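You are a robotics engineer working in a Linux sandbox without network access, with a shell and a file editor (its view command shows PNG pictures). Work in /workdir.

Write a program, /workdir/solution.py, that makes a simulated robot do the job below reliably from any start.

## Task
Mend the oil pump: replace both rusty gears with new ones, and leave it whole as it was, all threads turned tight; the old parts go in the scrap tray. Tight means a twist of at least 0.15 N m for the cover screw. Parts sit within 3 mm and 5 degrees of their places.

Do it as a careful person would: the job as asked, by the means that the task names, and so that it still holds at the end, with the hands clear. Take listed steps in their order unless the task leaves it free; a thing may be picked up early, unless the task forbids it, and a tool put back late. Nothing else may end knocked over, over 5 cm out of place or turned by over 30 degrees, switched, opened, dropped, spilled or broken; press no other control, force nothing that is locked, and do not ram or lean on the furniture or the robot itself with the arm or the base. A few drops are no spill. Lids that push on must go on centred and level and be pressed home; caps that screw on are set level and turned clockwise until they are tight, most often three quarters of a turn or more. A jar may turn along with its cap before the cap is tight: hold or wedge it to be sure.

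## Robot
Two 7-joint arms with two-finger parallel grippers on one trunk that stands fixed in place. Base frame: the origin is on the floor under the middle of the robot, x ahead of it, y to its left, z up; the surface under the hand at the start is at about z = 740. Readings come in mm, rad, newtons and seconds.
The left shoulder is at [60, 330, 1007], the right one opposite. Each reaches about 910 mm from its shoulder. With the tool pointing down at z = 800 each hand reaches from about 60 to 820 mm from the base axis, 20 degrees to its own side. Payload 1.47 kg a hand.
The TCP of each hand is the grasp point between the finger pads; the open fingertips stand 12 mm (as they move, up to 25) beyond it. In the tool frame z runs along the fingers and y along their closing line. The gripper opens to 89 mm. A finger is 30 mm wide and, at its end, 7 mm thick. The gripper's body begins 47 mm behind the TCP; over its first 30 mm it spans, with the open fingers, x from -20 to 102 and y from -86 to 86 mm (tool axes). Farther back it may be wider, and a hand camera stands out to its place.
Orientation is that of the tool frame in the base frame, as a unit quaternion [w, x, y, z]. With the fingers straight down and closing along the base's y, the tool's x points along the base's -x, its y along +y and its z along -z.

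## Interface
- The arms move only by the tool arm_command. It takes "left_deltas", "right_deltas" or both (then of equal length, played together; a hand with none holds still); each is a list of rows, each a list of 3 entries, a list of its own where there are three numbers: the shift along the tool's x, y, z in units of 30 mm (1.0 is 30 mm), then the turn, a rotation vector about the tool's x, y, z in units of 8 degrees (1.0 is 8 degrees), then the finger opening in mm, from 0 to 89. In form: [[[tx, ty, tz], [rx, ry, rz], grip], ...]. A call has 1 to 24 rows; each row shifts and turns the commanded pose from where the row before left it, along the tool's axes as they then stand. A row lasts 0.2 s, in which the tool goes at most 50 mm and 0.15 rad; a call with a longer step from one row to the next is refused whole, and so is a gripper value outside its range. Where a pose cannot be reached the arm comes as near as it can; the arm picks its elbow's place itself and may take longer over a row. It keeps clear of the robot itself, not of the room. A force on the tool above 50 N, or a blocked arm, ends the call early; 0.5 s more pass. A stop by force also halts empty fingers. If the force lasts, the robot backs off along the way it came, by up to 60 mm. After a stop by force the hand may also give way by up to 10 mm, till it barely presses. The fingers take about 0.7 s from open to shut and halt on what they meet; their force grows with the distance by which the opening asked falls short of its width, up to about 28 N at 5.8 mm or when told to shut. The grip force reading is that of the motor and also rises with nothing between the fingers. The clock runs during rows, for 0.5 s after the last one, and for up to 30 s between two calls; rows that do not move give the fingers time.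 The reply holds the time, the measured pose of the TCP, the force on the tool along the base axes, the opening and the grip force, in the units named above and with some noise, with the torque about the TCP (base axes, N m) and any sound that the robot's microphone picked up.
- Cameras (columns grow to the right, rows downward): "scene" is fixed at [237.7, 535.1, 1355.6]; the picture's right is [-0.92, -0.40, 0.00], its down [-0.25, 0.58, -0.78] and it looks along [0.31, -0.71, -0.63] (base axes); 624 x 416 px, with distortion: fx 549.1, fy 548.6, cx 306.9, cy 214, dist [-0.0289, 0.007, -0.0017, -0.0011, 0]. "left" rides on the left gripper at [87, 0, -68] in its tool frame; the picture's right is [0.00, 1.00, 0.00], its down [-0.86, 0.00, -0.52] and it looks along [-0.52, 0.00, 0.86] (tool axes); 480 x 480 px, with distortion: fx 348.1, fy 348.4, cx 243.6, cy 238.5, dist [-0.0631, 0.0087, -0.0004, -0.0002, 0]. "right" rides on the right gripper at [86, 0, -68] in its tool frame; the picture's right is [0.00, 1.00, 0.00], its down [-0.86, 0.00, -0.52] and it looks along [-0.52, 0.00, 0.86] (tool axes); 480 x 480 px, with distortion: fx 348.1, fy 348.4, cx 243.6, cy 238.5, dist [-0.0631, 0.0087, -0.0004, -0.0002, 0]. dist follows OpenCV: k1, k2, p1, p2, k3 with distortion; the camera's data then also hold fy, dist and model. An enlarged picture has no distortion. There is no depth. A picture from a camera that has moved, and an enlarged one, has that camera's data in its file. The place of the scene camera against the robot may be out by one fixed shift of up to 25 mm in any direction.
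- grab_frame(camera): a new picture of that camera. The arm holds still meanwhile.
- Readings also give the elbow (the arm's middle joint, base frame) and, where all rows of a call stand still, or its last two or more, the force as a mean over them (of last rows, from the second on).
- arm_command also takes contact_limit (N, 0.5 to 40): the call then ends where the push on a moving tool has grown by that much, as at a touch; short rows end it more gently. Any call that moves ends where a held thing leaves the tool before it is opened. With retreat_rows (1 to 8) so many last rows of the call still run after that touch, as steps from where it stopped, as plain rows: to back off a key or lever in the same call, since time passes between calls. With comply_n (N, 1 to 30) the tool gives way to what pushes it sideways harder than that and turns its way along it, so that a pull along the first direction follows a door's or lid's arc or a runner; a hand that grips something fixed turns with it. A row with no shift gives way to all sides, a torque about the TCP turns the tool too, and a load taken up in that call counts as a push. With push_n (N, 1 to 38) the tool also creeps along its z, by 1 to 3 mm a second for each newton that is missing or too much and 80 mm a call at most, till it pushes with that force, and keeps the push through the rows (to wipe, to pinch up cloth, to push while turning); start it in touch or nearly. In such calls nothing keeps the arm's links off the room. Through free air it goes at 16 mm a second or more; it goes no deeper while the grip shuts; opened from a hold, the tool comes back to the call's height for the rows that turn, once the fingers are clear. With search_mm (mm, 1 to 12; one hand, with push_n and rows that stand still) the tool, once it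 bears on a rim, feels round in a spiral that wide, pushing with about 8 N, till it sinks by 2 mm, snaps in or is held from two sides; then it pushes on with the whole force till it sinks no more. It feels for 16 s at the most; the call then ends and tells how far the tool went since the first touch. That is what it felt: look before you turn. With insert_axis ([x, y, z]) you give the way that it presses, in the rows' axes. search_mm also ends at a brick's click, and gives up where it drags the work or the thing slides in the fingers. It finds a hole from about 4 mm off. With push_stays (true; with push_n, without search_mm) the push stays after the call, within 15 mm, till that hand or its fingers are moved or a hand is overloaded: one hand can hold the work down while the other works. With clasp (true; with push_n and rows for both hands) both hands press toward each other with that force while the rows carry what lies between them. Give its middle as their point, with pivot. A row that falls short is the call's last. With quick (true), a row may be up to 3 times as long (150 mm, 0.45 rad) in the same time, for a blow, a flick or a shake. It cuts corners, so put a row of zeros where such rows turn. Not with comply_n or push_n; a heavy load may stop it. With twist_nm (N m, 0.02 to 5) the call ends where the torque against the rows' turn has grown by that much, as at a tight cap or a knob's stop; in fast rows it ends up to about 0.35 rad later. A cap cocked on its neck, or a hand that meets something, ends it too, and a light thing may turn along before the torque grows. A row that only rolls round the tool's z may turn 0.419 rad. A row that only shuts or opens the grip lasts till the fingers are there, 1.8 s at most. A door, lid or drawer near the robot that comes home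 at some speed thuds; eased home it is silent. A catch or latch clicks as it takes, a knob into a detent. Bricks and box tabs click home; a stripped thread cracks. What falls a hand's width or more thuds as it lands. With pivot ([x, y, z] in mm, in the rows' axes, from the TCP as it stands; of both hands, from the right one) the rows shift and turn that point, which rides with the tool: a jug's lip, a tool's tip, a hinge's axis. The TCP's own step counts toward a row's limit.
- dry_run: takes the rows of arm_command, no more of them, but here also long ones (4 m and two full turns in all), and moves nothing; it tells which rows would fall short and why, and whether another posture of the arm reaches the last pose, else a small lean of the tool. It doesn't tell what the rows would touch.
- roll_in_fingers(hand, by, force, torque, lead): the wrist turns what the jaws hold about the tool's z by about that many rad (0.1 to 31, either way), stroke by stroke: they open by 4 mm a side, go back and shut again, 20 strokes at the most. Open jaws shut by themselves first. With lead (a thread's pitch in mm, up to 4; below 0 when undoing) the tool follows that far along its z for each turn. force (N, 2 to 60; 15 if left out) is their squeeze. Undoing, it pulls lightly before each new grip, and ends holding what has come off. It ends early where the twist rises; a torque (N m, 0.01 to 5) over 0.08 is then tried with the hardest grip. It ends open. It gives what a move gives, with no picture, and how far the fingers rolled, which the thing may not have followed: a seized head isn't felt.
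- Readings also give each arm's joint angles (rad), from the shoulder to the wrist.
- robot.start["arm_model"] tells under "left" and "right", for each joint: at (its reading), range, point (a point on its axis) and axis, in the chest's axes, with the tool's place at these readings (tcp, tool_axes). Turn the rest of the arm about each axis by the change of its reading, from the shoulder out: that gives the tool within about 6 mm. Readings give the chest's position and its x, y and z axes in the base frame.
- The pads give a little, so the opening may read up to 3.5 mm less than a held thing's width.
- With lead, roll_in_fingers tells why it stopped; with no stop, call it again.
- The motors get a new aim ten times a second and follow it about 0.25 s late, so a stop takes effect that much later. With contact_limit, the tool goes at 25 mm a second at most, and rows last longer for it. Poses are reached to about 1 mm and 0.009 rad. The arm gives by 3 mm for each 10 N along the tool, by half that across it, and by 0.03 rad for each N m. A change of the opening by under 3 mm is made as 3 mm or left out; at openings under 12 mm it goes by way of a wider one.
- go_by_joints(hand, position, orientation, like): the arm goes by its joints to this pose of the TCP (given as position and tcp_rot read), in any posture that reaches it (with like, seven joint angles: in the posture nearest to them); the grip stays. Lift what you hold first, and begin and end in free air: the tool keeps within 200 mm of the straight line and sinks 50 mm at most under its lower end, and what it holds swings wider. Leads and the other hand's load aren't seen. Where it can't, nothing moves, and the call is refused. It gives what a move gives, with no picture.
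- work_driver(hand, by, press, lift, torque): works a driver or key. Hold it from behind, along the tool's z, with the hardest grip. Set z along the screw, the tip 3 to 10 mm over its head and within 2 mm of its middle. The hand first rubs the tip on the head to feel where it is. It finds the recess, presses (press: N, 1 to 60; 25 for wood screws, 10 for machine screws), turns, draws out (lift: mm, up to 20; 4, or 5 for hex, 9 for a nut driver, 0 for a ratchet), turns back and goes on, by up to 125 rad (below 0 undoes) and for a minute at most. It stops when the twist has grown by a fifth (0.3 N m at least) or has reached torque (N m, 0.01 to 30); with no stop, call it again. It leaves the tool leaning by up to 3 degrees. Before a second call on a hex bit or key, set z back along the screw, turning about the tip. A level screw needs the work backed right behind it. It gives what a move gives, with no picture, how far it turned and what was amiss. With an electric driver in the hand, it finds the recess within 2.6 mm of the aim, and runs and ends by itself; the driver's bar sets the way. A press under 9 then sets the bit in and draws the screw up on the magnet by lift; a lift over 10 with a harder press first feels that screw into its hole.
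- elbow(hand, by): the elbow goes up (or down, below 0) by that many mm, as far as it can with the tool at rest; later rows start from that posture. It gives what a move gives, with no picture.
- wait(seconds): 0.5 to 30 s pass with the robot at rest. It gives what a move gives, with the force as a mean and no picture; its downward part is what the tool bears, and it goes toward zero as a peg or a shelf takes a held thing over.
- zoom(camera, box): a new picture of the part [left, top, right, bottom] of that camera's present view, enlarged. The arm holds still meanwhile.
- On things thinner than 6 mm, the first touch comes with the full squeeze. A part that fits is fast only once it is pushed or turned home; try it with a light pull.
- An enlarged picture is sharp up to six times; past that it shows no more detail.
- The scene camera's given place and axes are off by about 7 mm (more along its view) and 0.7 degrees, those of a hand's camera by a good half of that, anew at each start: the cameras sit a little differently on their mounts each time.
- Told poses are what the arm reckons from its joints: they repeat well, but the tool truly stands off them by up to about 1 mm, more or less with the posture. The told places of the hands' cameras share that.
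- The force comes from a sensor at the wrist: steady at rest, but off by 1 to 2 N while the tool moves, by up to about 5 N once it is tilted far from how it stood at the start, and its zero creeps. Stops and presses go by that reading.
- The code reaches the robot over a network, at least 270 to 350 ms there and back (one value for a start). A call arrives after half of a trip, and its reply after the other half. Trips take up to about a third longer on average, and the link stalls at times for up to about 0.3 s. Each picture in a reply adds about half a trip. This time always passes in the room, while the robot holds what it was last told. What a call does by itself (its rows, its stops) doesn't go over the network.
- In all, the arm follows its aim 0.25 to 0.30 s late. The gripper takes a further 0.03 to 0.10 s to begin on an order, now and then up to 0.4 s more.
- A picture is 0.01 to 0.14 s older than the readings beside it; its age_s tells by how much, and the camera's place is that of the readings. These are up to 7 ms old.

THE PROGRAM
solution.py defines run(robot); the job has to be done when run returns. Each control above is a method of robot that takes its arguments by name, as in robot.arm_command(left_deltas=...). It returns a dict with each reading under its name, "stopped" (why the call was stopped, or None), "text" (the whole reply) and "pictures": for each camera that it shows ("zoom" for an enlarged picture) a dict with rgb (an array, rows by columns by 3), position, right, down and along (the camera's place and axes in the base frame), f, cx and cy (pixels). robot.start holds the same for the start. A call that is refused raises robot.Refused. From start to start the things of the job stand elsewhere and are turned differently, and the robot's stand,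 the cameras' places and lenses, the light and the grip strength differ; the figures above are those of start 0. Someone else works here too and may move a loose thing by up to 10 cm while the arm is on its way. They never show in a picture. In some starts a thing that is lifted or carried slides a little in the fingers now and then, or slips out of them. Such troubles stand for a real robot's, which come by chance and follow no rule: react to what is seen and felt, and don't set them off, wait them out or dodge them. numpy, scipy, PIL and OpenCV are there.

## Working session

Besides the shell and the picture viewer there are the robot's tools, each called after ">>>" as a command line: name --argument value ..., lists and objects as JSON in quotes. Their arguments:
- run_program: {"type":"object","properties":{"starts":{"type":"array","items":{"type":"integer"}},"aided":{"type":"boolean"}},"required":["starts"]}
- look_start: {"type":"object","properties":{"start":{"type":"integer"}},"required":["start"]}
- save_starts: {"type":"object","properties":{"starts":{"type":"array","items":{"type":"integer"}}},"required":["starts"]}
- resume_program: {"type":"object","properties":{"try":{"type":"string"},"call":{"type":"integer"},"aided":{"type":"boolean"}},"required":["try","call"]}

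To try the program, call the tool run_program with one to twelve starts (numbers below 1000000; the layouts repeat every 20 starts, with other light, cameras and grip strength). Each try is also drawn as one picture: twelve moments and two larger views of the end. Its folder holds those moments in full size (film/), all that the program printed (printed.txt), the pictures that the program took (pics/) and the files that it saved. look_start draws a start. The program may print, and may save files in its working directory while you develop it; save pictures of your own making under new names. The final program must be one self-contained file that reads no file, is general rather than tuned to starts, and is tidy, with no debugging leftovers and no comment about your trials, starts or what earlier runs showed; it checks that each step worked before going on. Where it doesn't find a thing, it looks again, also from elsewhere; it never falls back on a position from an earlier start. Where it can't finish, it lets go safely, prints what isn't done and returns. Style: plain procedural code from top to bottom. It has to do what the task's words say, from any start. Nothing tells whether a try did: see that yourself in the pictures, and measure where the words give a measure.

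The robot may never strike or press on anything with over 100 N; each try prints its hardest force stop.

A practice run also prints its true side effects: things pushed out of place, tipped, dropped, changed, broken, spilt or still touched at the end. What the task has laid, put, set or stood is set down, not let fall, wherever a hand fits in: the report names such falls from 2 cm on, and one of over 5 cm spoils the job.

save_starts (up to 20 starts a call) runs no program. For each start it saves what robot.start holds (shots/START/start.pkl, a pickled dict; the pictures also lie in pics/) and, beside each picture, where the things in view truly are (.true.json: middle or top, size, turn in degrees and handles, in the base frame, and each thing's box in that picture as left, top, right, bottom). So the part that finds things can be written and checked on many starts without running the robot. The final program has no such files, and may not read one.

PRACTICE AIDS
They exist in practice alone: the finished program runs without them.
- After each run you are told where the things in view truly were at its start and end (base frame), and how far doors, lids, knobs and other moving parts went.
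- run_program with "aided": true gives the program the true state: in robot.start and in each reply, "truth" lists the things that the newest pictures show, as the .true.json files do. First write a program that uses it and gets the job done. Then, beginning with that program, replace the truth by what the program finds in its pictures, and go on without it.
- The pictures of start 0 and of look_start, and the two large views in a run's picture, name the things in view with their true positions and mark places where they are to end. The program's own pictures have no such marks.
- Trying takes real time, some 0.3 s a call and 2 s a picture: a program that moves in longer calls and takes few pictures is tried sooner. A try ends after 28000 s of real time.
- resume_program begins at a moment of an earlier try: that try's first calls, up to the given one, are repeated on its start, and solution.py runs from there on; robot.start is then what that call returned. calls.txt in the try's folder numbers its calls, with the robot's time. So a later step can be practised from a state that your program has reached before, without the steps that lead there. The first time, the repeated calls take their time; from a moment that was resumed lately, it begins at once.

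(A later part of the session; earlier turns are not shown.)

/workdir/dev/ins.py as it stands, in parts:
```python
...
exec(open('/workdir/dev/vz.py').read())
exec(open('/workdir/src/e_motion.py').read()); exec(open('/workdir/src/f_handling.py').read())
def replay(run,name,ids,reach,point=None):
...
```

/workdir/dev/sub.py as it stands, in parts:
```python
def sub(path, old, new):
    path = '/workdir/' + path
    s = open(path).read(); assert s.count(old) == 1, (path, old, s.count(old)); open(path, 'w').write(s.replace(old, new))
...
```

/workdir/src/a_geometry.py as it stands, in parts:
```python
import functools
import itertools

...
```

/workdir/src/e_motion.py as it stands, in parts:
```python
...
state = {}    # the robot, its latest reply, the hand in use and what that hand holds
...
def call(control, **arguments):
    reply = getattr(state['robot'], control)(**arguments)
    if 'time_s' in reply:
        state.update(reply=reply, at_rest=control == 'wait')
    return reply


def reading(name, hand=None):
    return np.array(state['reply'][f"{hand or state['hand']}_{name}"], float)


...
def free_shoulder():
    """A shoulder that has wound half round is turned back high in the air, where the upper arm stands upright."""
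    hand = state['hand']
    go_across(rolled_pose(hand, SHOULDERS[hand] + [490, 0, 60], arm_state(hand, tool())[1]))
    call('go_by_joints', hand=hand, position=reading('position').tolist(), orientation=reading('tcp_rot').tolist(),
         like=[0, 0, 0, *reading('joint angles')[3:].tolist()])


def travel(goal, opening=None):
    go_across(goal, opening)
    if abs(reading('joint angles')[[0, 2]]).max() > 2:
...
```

```bash
cd /workdir && python3 - <<'E'
import sys; sys.path.insert(0,'dev')
from sub import *
p='src/e_motion.py'
sub(p,'''    call('go_by_joints', hand=hand, position=reading('position').tolist(), orientation=reading('tcp_rot').tolist(),
         like=[0, 0, 0, *reading('joint angles')[3:].tolist()])


def travel(goal, opening=None):
''','''    with contextlib.suppress(state['robot'].Refused):
        call('go_by_joints', hand=hand, position=reading('position').tolist(), orientation=reading('tcp_rot').tolist(),
             like=[0, 0, 0, *reading('joint angles')[3:].tolist()])


def travel(goal, opening=None):
    """Brings the hand to the goal in a posture that leaves the shoulder free, and checks that it got there."""
''')
sub('src/a_geometry.py','import functools\n','import contextlib\nimport functools\n')
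E
cat src/b_seeing.py src/c_models.py src/d_finding.py; cat dev/x11.py; cat dev/sm.py
```

```text
# ---------------------------------------------------------------- pictures and edge fitting

EDGE_CONTRAST = 0.035


def corrected(picture, correction):
    """The picture with its camera shifted (mm) and turned (degrees) in the camera's own axes."""
    return dict(picture, camera=compose(picture['camera'], (correction[:3], spin(correction[3:]))))


def to_pixels(picture, points):
    inside = local(picture['camera'], points)
    x, y = np.moveaxis(inside[..., :2] / np.maximum(inside[..., 2:], 1), -1, 0).clip(-1.5, 1.5)
    k1, k2, p1, p2 = picture['dist'][:4]
    square = x * x + y * y
    radial = 1 + k1 * square + k2 * square ** 2
    return np.stack([x * radial + 2 * p1 * x * y + p2 * (square + 2 * x * x),
                     y * radial + 2 * p2 * x * y + p1 * (square + 2 * y * y)], -1) * picture['focal'] + picture['centre']


def sample(image, pixels, border=cv2.BORDER_CONSTANT):
    return cv2.remap(image, pixels.astype(np.float32), None, cv2.INTER_LINEAR, borderMode=border)


def ground(centre, half, step):
    """A level square of points about the centre, indexed by x and y."""
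    offsets = np.arange(-round(half / step), round(half / step) + 1) * step
    return np.stack(np.meshgrid(offsets, offsets, [0.0], indexing='ij'), -1)[:, :, 0] + centre


def edge_field(picture, grid, step):
    """Edge directions of the picture laid on a level grid, as doubled angles of length 0 to 1."""
    pixels = to_pixels(picture, grid)
    coarseness = length(pixels[len(grid) // 2 + 1, len(grid) // 2] - pixels[len(grid) // 2, len(grid) // 2])
    image = sample(cv2.GaussianBlur(picture['image'], (0, 0), max(0.5, 0.45 * coarseness)), pixels, cv2.BORDER_REPLICATE)
    along, across = np.gradient(image, axis=(0, 1))
    field = np.dstack([(along ** 2 - across ** 2).sum(2), (2 * along * across).sum(2)]) / 3
    field /= np.linalg.norm(field, axis=2, keepdims=True) + EDGE_CONTRAST ** 2
    field *= sample(picture['open'], pixels)[..., None]
    return cv2.GaussianBlur(field.astype(np.float32), (0, 0), 0.7)


def search(body, poses, pictures, reach, step, rises=(0,)):
    """Slides each pose level by up to reach, at each rise; gives (match, pose) at the best place of each, best first."""
    middle = placed(poses[0], (body['points'].max(0) + body['points'].min(0)) / 2)
    size = int(0.62 * length(np.ptp(body['points'], axis=0)) / step) + 2
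    span = int(reach / step)
    grid = ground(middle, (size + span) * step, step)
    fields = [[edge_field(picture, grid + rise * UP, step) for rise in rises] for picture in pictures]
    results = []
    for pose in poses:
        total, weight = 0, 0
        for picture, layers in zip(pictures, fields):
            eye = picture['camera'][0]
            index = seen_edges(body, pose, eye)
            ends = [placed(pose, body['points'][index] + side * body['steps'][index]) - eye for side in (-0.5, 0.5)]
            a, b = [(eye + end * (middle[2] - eye[2]) / end[:, 2:] - middle)[:, :2] / step for end in ends]
            dx, dy = (b - a).T
            sizes = np.hypot(dx, dy) + 1e-6
            cells = np.round((a + b) / 2).astype(int).clip(-size, size) + size
            pattern = np.zeros((2 * size + 1, 2 * size + 1, 2), np.float32)
            np.add.at(pattern, tuple(cells.T), np.c_[dy * dy - dx * dx, -2 * dx * dy] / sizes[:, None])
            total = total + np.array([cv2.matchTemplate(field, pattern, cv2.TM_CCORR) for field in layers])
            weight += sizes.sum()
        layer, i, j = np.unravel_index(total.argmax(), total.shape)
        results.append((total.max() / weight, (pose[0] + [(i - span) * step, (j - span) * step, rises[layer]], pose[1])))
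    return sorted(results, key=lambda result: -result[0])


def trace_edges(body, pose, picture, reach):
    """Looks across each visible edge, up to reach mm to both sides, for its place in the picture."""
    index = seen_edges(body, pose, picture['camera'][0])
    points = body['points'][index]
    pixels = to_pixels(picture, placed(pose, points))
    along = to_pixels(picture, placed(pose, points + body['steps'][index])) - pixels
    sizes = np.linalg.norm(along, axis=1) + 1e-6
    normals = along[:, ::-1] * [1, -1] / sizes[:, None]
    scale = picture['focal'][0] / length(placed(pose, points.mean(0)) - picture['camera'][0])
    width = max(reach * scale, 1.5)
    offsets = np.arange(-np.ceil(width) - 2, np.ceil(width) + 2.1, 0.5)
    lines = pixels[:, None] + offsets[:, None] * normals[:, None]
    colours = sum(sample(picture['image'], lines + side * along[:, None], cv2.BORDER_REPLICATE) for side in (-0.33, 0, 0.33)) / 3
    contrast = np.sqrt((ndimage.gaussian_filter1d(colours, 1.6, axis=1, order=1, mode='nearest') ** 2).mean(2)) * 4
    peaks = contrast[:, 1:-1] * (contrast[:, 1:-1] >= contrast[:, :-2]) * (contrast[:, 1:-1] > contrast[:, 2:])
    best = (np.sqrt(peaks) * np.exp(-(offsets[1:-1] / width) ** 2)).argmax(1) + 1
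    before, top, after = (contrast[np.arange(len(best)), best + i] for i in (-1, 0, 1))
    shifts = offsets[best] + 0.5 * ((after - before) / (2 * (2 * top - before - after) + 1e-9)).clip(-0.5, 0.5)
    shown = sample(picture['open'], pixels[:, None])[:, 0] * sizes / scale
    strength = top ** 2 / (top ** 2 + EDGE_CONTRAST ** 2) * (abs(shifts) < width)
    for screen, place in picture.get('screens', ()):
        clear = in_sight(screen, local(place, placed(pose, points)), local(place, picture['camera'][0]), 1)
        shown, strength = shown * np.where(clear, 1, 0.3), strength * clear
    return dict(points=points, pixels=pixels + shifts[:, None] * normals, normals=normals / scale,
                weights=shown * strength, shown=shown, misses=shifts / scale, grain=max(0.25, 0.6 / scale))


def fit(body, arrange, spreads, reaches, numbers=None):
    """Finds the numbers for which arrange(numbers), a pose and its pictures, puts the body's edges on those seen.

    Gives the numbers and the share of the edges that were met."""
    spreads = np.array(spreads, float)
    numbers = np.zeros(len(spreads)) if numbers is None else numbers
    for reach in reaches:
        pose, pictures = arrange(numbers)
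        traces = [trace_edges(body, pose, picture, reach) for picture in pictures]

        def misses(trial):
            pose, pictures = arrange(trial)
            parts = [0.5 * trial / spreads]
            for picture, trace in zip(pictures, traces):
                miss = ((to_pixels(picture, placed(pose, trace['points'])) - trace['pixels']) * trace['normals']).sum(1)
                soft = max(trace['grain'], 0.35 * reach)
                parts.append(np.sign(miss) * soft * np.sqrt(trace['weights'] * np.log1p((miss / soft) ** 2)))
            return np.concatenate(parts)

        numbers = least_squares(misses, numbers, x_scale=spreads, max_nfev=6).x
    pose, pictures = arrange(numbers)
    traces = [trace_edges(body, pose, picture, reaches[-1]) for picture in pictures]
    met = sum(trace['weights'] @ np.exp(-0.5 * (trace['misses'] / trace['grain'] / 1.5) ** 2) for trace in traces)
    return numbers, met / (sum(trace['shown'].sum() for trace in traces) + 1)


def nudged(pose, numbers):
    """The pose shifted by x, y and turned about z, and with six numbers also raised and leaned."""
    x, y, yaw, z, lean_x, lean_y = np.r_[numbers, 0, 0, 0, 0][:6]
    return pose[0] + [x, y, z], spin([lean_x, lean_y, yaw]) @ pose[1]


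def settle(body, pose, pictures, reaches, spreads=(5, 5, 8)):
    numbers, share = fit(body, lambda numbers: (nudged(pose, numbers), pictures), spreads, reaches)
    return share, nudged(pose, numbers)


def camera_error(body, pose, pictures):
    """From views of one fixed body with the hand rolled differently: (share, camera correction, body's pose)."""
    def arrange(numbers):
        return nudged(pose, numbers[:3]), [corrected(picture, numbers[3:]) for picture in pictures]

    spreads = np.array([5, 5, 3, 5, 5, 8, 0.5, 0.5, 0.5])
    corners = body['points'][::15]
    targets = []
    for picture in pictures:
        rough = search(body, [nudged(pose, [0, 0, yaw]) for yaw in (0, -3, 3)], [picture], 30, 1.5)[0][1]
        targets.append(to_pixels(picture, placed(settle(body, rough, [picture], [5, 3, 2, 1], (5, 5, 3, 8, 1, 1))[1], corners)))

    def misses(numbers):
        pose, views = arrange(numbers)
        pixels = [to_pixels(view, placed(pose, corners)) for view in views]
        return np.r_[0.2 * (np.array(pixels) - targets).ravel(), numbers / spreads]

    numbers = least_squares(misses, np.zeros(9), x_scale=spreads, loss='soft_l1', f_scale=0.5).x
    numbers, share = fit(body, arrange, spreads, [2.5, 1.5, 1, 0.7], numbers)
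    return share, numbers[3:], arrange(numbers)[0]


# ---------------------------------------------------------------- the things of the job (mm)

SCREW_SPAN, SEAT_SPAN, PITCH = 44.5, 15.0, 1.25
HOUSING_TOP, PLATE_TOP, COVER_TOP = 56.0, 62.0, 78.0
HEAD_TOP, SOCKET_DEPTH, THREAD_LENGTH = 86.6, 5.6, 7.5
GEAR_SEAT, KEY_DEPTH = 48.0, 5.5
OUTLINE = mirrored((26, 26.8), (33, 25), (53.5, 7), (55.1, 0))
BASE = [prism(mirrored((80, 55)), 0, 10), prism(circle(10, 0, 34.5), -39.5, 39.5)[:, [0, 2, 1]]]
BASE += [prism(circle(4.9, x, y, 6), 10, 16.5) for x, y in mirrored((69, 44))]
SIDES = (-1, 1)


def boss(z):
    return np.vstack([prism(mirrored((23.6, 6.2), (21, 9.2)), z, z + 11.5), prism(mirrored((21, 6.4)), z, z + 15)])


PUMP_COVERED = shape(BASE + [prism(OUTLINE, 10, COVER_TOP), prism(mirrored((21, 6.4)), COVER_TOP, 93)], 3)
PUMP_SHUT = shape(PUMP_COVERED['solids'] + [prism(circle(6.4, side * SCREW_SPAN), COVER_TOP, 86) for side in SIDES], 3)
PUMP_PLATED = shape(BASE + [prism(OUTLINE, 10, PLATE_TOP)] + [bore(5.2, side * SCREW_SPAN, PLATE_TOP) for side in SIDES]
                    + [lathe((6, PLATE_TOP), (6, 71), (5, 72), x=side * SEAT_SPAN) for side in SIDES], 3)
PUMP_OPEN = shape(BASE + [prism(OUTLINE, 10, HOUSING_TOP)] + [bore(radius, side * x, HOUSING_TOP) for side in SIDES
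                                                              for radius, x in ((4.2, SCREW_SPAN), (19.6, SEAT_SPAN))], 3)
PLATE = shape([prism(OUTLINE, 0, 6)] + [bore(radius, side * x, 6) for side in SIDES
                                        for radius, x in ((5.2, SCREW_SPAN), (7, SEAT_SPAN))], 3)
COVER = shape([prism(OUTLINE, 0, 16), boss(16)], 3)
HEAD = shape([lathe((6.58, -8), (6.58, -0.45), (6.15, 0)), bore(3.75, 0, 0)], 1.5)

TOOTH = np.vstack([prism(np.array([(r, side * half) for r, half in rim for side in SIDES]), low, high) for rim, low, high in (
    (((10.5, 1.2), (14.5, 1.3), (17.9, 0.45)), -12.2, 7), (((10.5, 1.1), (14.5, 1.15), (17.35, 0.25)), -13.5, 8.5))])
GEAR_SOLIDS = [TOOTH @ turn('z', 36 * k).T for k in range(10)]
GEAR_SOLIDS += [lathe((11, -13.5), (11, 8.5)), lathe((5, -24.5), (6, -23.5), (6, 23.5), (5, 24.5))]
GEAR, GEAR_SEATED = shape(GEAR_SOLIDS, 2.5), shape(GEAR_SOLIDS, 2, above=7.5)
TEETH = shape([prism(circle(18.3, corners=12), -13.5, 8.5)], 4)

KEY_HANDLE = np.vstack([prism(mirrored((9, 3), (4, 8)), -27, 27), prism(mirrored((3.9, 2.9)), -32, 32)])
KEY_SHAFT = np.vstack([prism(circle(3.43, corners=6), 1.2, 70), prism(circle(2.2, corners=6), 0, 70)])
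KEY = shape([KEY_HANDLE[:, ::-1] + [0, 0, 75.4], KEY_SHAFT, lathe((4.3, 52.4), (8.2, 67.4))], 2)
KEY_BLOCK = shape([prism(mirrored((30, 30)), 0, 39.5), bore(4, 0, 39.5)], 3)
KEY_IN_BLOCK = shape(KEY_BLOCK['solids'] + [solid + KEY_DEPTH * UP for solid in KEY['solids']], 3)
GEAR_BLOCK = shape([prism(mirrored((55, 50)), 0, 30)], 4)
TRAY = shape([box((-60, 60), (-55, 55), (0, 4))] + [box((side * 56, side * 60), (-55, 55), (0, 30)) for side in SIDES]
             + [box((-60, 60), (side * 51, side * 55), (0, 30)) for side in SIDES], 4)
LEAFLET = shape([(sheet - [0, 0, 66]) @ turn('y', 30).T + [0, 0, 57] for sheet in (
    box((0, 1), (-85, 335), (0, 141)), box((-0.1, 0), (-68.5, 68.5), (19, 113)), box((-0.1, 0), (76, 229), (8, 141)))], 6)


SEATS = {'plate': flat_pose(0, 0, HOUSING_TOP, 0), 'cover': flat_pose(0, 0, PLATE_TOP, 0)}
RESTS = {'gear': (0, 44, 90, 125, 180), 'key': (90,), 'plate': (0,), 'cover': (0,)}
BODIES = {'cover': COVER, 'plate': PLATE, 'gear': GEAR, 'key': KEY, 'key block': KEY_BLOCK, 'tray': TRAY}
BULKS = {kind: shape(solids, 10) for kind, solids in {
    'pump': BASE + [prism(OUTLINE, 10, HOUSING_TOP)],
    'cover': COVER['solids'] + [prism(circle(6.5, side * SCREW_SPAN, corners=8), -16, 33) for side in SIDES],
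    'plate': PLATE['solids'][:1],
    'gear': TEETH['solids'] + [prism(circle(6.2, corners=8), -24.5, 24.5)],
    'key': KEY['solids'][:2], 'key block': KEY_BLOCK['solids'], 'gear block': GEAR_BLOCK['solids'], 'tray': TRAY['solids'],
    'leaflet': [np.array([(x, y, z) for x, z in ((-35, 0), (118, 266), (162, 0)) for y in (-87, 337)], float)]}.items()}


def fingertip(opening):
    """How far the fingers reach beyond the TCP."""
    return np.interp(opening, (0, 25, 40, 55, 70, 89), (24.8, 25.4, 24.2, 22.2, 18.7, 12.4))


def hand_solids(opening):
    """The gripper in its tool frame: fingertips, fingers and knuckles, then body, camera and wrist."""
    tip = fingertip(opening)
    solids = []
    for side in SIDES:
        inner = side * opening / 2
        solids += [box((-15, 15), (inner, inner + side * 7), (tip - 8, tip)),
                   box((-15, 15), (inner, inner + side * 14), (tip - 40, tip - 8)),
                   box((-19, 19), (inner + side * 3, inner + side * 40), (-47, tip - 38))]
    return solids + [box((-22, 104), (-45, 45), (-100, -47)), box((-22, 40), (-86, 86), (-100, -47)),
                     box((-78, 60), (-55, 55), (-200, -110)), prism(circle(75, corners=8), -310, -205)]


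@functools.cache
def hand_bulk(opening):
    return shape(hand_solids(opening), 12)


# ---------------------------------------------------------------- finding things in pictures

def without(picture, solids, margin=0):
    """The picture with the parts that these solids cover left out."""
    shown = picture['open'].copy()
    for corners in solids:
        outline = cv2.convexHull(to_pixels(picture, corners).round().astype(np.int32))
        cv2.fillConvexPoly(shown, outline, 0)
        cv2.polylines(shown, [outline], True, 0, 2 * margin + 1)
    return dict(picture, open=shown)


def tints(picture):
    """Log ratios of red to green and of green to blue, counted from the bench's own colour."""
    image = np.log(cv2.GaussianBlur(picture['image'], (0, 0), 1) + 0.02)
    ratios = image[..., :2] - image[..., 1:]
    light = image[..., 1] * picture['open'] - 9 * (1 - picture['open'])
    return ratios - np.median(ratios[light > np.percentile(light, 60)], axis=0)


def colour_cue(low, high):
    return lambda picture: ((tints(picture) > low) & (tints(picture) < high)).all(2).astype(np.float32)


def metal_cue(picture):
    """How crowded with crisp edges the picture is."""
    grey = cv2.GaussianBlur(picture['image'].mean(2), (0, 0), 0.6)
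    crisp = abs(grey - cv2.GaussianBlur(grey, (0, 0), 1.5)) / np.median(grey[picture['open'] > 0])
    return (crisp / 0.06).clip(0, 1) ** 2


def likely_places(pictures, cue, grid, radius, count):
    """The points of a level grid where most views show the cue, strongest first."""
    radius /= length(grid[1, 0] - grid[0, 0])
    total, views = 0, 0
    for picture in pictures:
        pixels = to_pixels(picture, grid)
        shown = sample(picture['open'], pixels)
        total, views = total + shown * sample(cue(picture), pixels), views + shown
    score = ndimage.gaussian_filter(total, radius / 2) / (ndimage.gaussian_filter(views, radius / 2) + 0.5)
    peaks = np.argwhere((score == ndimage.maximum_filter(score, int(3 * radius))) & (score > 0.03))
    return [grid[i, j] for i, j in sorted(peaks, key=lambda peak: -score[tuple(peak)])[:count]]


def match(body, poses, pictures, reach, step, spreads=(5, 5, 8, 1.5)):
    """Share of edges met and pose, for the best of these poses once slid and fitted."""
    rough = search(body, poses, pictures, reach, step)[0][1]
    return settle(body, rough, pictures, step * np.array([2.5, 1.5, 0.9, 0.5]), spreads)


def showing(pictures, point):
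    pixels = [to_pixels(picture, np.array([[point]])) for picture in pictures]
    return [picture for picture, pixel in zip(pictures, pixels) if sample(picture['open'], pixel)[0, 0] > 0.5]


BLUE = colour_cue((-0.5, -0.6), (-0.06, -0.15))
RED = colour_cue((0.3, -0.4), (1.5, 0.1))
BRASS = colour_cue((0.03, 0.22), (0.35, 0.9))
WOOD = colour_cue((0.07, 0.05), (0.3, 0.4))
LOOKS = {
    'pump': (PUMP_SHUT, BLUE, 10, 70, range(-180, 0, 10)),
    'tray': (TRAY, RED, 10, 55, range(-180, 0, 6)),
    'gear block': (GEAR_BLOCK, WOOD, 30, 50, range(-180, 0, 6)),
    'key block': (KEY_IN_BLOCK, RED, 85, 20, range(-180, 0, 6)),
    'leaflet': (LEAFLET, BLUE, 57, 45, range(-30, 31, 2))}
TUMBLES = {'gear': (180, 12, (0, 18), 1.2), 'key': (180, 12, range(0, 180, 15), 2.5),
           'plate': (90, 15, range(0, 180, 6), 3), 'cover': (60, 15, range(0, 180, 6), 3)}


def best_of(found):
    """The pair of share and pose that has the highest share."""
    return max(found, key=lambda result: result[0], default=(0, None))


def home_in(body, yaws, pictures, point, reach):
    """Matches an upright body within reach of the point, and twice more from the place found, where its view is truer."""
    found = []
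    for reach in (reach, 25, 10):
        found.append(match(body, [flat_pose(*point[:2], TABLE, yaw) for yaw in yaws], pictures, reach, 2.5))
        point = found[-1][1][0]
    return best_of(found)


def discover(name, pictures, middle):
    """Tries a thing's shape wherever the pictures show its colour round the middle."""
    body, cue, height, radius, yaws = LOOKS[name]
    points = likely_places(pictures, cue, ground(at_height(middle, TABLE + height), 420, 4), radius, 5)
    return best_of(home_in(body, yaws, showing(pictures, point), point, 45) for point in points if showing(pictures, point))


def on_bench(body, pose):
    return raised(pose, TABLE - corners_of(body, pose)[:, 2].min())


def centred(body, point, rotation):
    """The pose that has the middle of the body at the point."""
    return point - rotation @ (body['points'].max(0) + body['points'].min(0)) / 2, rotation


def match_resting(kind, pictures, point, reach):
    """Tries all the ways in which a thing can rest on the bare bench near the point."""
    body, found = BODIES[kind], []
    step, spacing, spreads = (0.8, 10, (3, 3, 6, 1.5, 2, 2)) if kind == 'gear' else (1.5, 4, (5, 5, 8, 1.5))
    for tilt, roll in [(tilt, 90) for tilt in RESTS[kind]] + [(90, 0)] * (kind == 'gear'):
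        yaws = range(0, 360, spacing) if tilt % 180 else range(0, 36, 6) if kind == 'gear' else range(0, 180, spacing)
        poses = [on_bench(body, centred(body, point, turn('z', yaw) @ turn('y', tilt) @ turn('z', roll))) for yaw in yaws]
        found.append(match(body, poses, pictures, reach, step, spreads))
    share, pose = best_of(found)
    return share, on_bench(body, pose)


def match_tumbled(kind, pictures, point, reach, rises, hovering):
    """Tries a thing in every attitude and at every rise over the point, then fits the likeliest few of each place.

    hovering(pose) tells how far a pose is from anything that could bear it."""
    body, (steepest, spacing, rolls, step) = BODIES[kind], TUMBLES[kind]
    rotations = [turn('z', yaw) @ turn('y', tilt) @ turn('z', roll) for tilt in range(0, steepest + 1, spacing) for roll in rolls
                 for yaw in np.linspace(0, 360, 1 + int(360 / spacing * np.sin(np.radians(tilt))), endpoint=False)]
    chosen = []
    for _, pose in search(body, [centred(body, point, rotation) for rotation in rotations], pictures, reach, step, rises):
        if len(chosen) < 24 and sum(length(pose[0] - other[0]) < 12 for other in chosen) < 6 and hovering(pose) < 12:
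            chosen.append(pose)

    def refined(pose):
        share, pose = settle(body, pose, pictures, np.geomspace(2.5 * step, 0.5, 6), (4, 4, 8, 4, 8, 8))
        return share * (hovering(pose) < 4), pose

    best = best_of(map(refined, chosen))
    if kind == 'gear' and chosen:
        return best_of([best, refined(compose(best[1], (-5 * UP, turn('x', 180))))])
    return best


def looks_rusty(pose, picture):
    points = GEAR['points'][seen_edges(GEAR, pose, picture['camera'][0])] * 0.85
    return np.median(sample(tints(picture).sum(2), to_pixels(picture, placed(pose, points)[:, None]))) > 0.19

_stow_key = stow_key
def stow_key():
    if _D['step'] == 24 and not _D.get('probed'):
        _D['probed'] = True
        for side in SIDES:
            rise, goal = sight_screw(side, 300)
            near = lambda: min(_tr(['cover screw']), key=lambda t: length(np.array(t[1]) - pump_point(side * SCREW_SPAN, 66)), default=None)
            _log('   PROBE before', near())
            set_key_in(goal)
            trace = []
            for _ in range(22):
                play(roll_rows(-3)); t = twist_felt(); trace.append((round(float(arm_state(state['hand'], tool())[1])), round(t, 2)))
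                if t > 0.24: break
            _log('   PROBE', trace)
            draw_key_out()
            sight_screw(side, 300)
            _log('   PROBE after', near())
    _stow_key()
"""sm.py run... : one-screen summary of dev runs"""
import sys, re, glob
import numpy as np
for run in sorted(sum([glob.glob('/workdir/runs/%s*' % a) for a in sys.argv[1:]], [])):
    import os; L = open(run + ('/log.txt' if os.path.exists(run + '/log.txt') else '/printed.txt')).read().split('\n')
    print('##', run.split('/')[-1], [l for l in L if 'mended' in l or 'Not done' in l or 'Traceback' in l], L[-2][:40])
    step = 0; out = []
    for l in L:
        l = re.sub(' +', ' ', l)
        m = re.search(r'== step (\d+)', l)
        if m: step = int(m.group(1))
        if 'Setback' in l or 'SOUND' in l or ('STOP' in l and 'torque grew' not in l): out.append('s%d %s' % (step, l[:130]))
        m = re.search(r'measure_hold +(\w+) .*share ([\d.]+).* n \[(.*)\]', l)
        if m:
            n = np.array(eval(m.group(3)))
            if np.abs(n[:3]).max() > 2 or np.abs(n[3:5]).max() > 2.5 or float(m.group(2)) < 0.4: out.append('s%d hold %s %s %s' % (step, m.group(1), m.group(2), n.round(1).tolist()))
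        m = re.search(r'press_home (.*) calls (\d+) (.*) tip', l)
        if m and int(m.group(2)) > 2: out.append('s%d press %s x%s' % (step, m.group(1), m.group(2)))
        m = re.search(r'(measure_pump|measure_loose|put_in|seated_gear|camera_error|match_key|sight_screw HEAD)(.*?) pic.*share ([\d.]+)', l)
        if m and float(m.group(3)) < 0.52: out.append('s%d low %s%s %s' % (step, m.group(1), m.group(2), m.group(3)))
    print('  ' + '; '.join(out))
    T = '\n'.join(L)
    print('  bites %d missed %d; takes %d; snug %s' % (T.count('next_bite'), T.count('next_bite False'), len(re.findall(r'# *\d+ +take ', T)), re.findall(r'snug (\w+ T [-\d.]+)', T)),
          'rises', re.findall(r'sight_screw rise ([-\d.]+)', T))
```

```bash
cd /workdir
python3 dev/build.py dev halt=0 && (time python3 dev/stub.py 0 1 6 12) 2>&1 | tail -8; df -h /workdir | tail -1
```

```text
1962 lines
layout 6 The pump is mended.
     sim 357 calls 141 cpu 12
layout 12 The pump is mended.
     sim 208 calls 88 cpu 5

real	0m17.031s
user	0m17.125s
sys	0m0.068s
/dev/vda        252G   16G   66G  19% /
```

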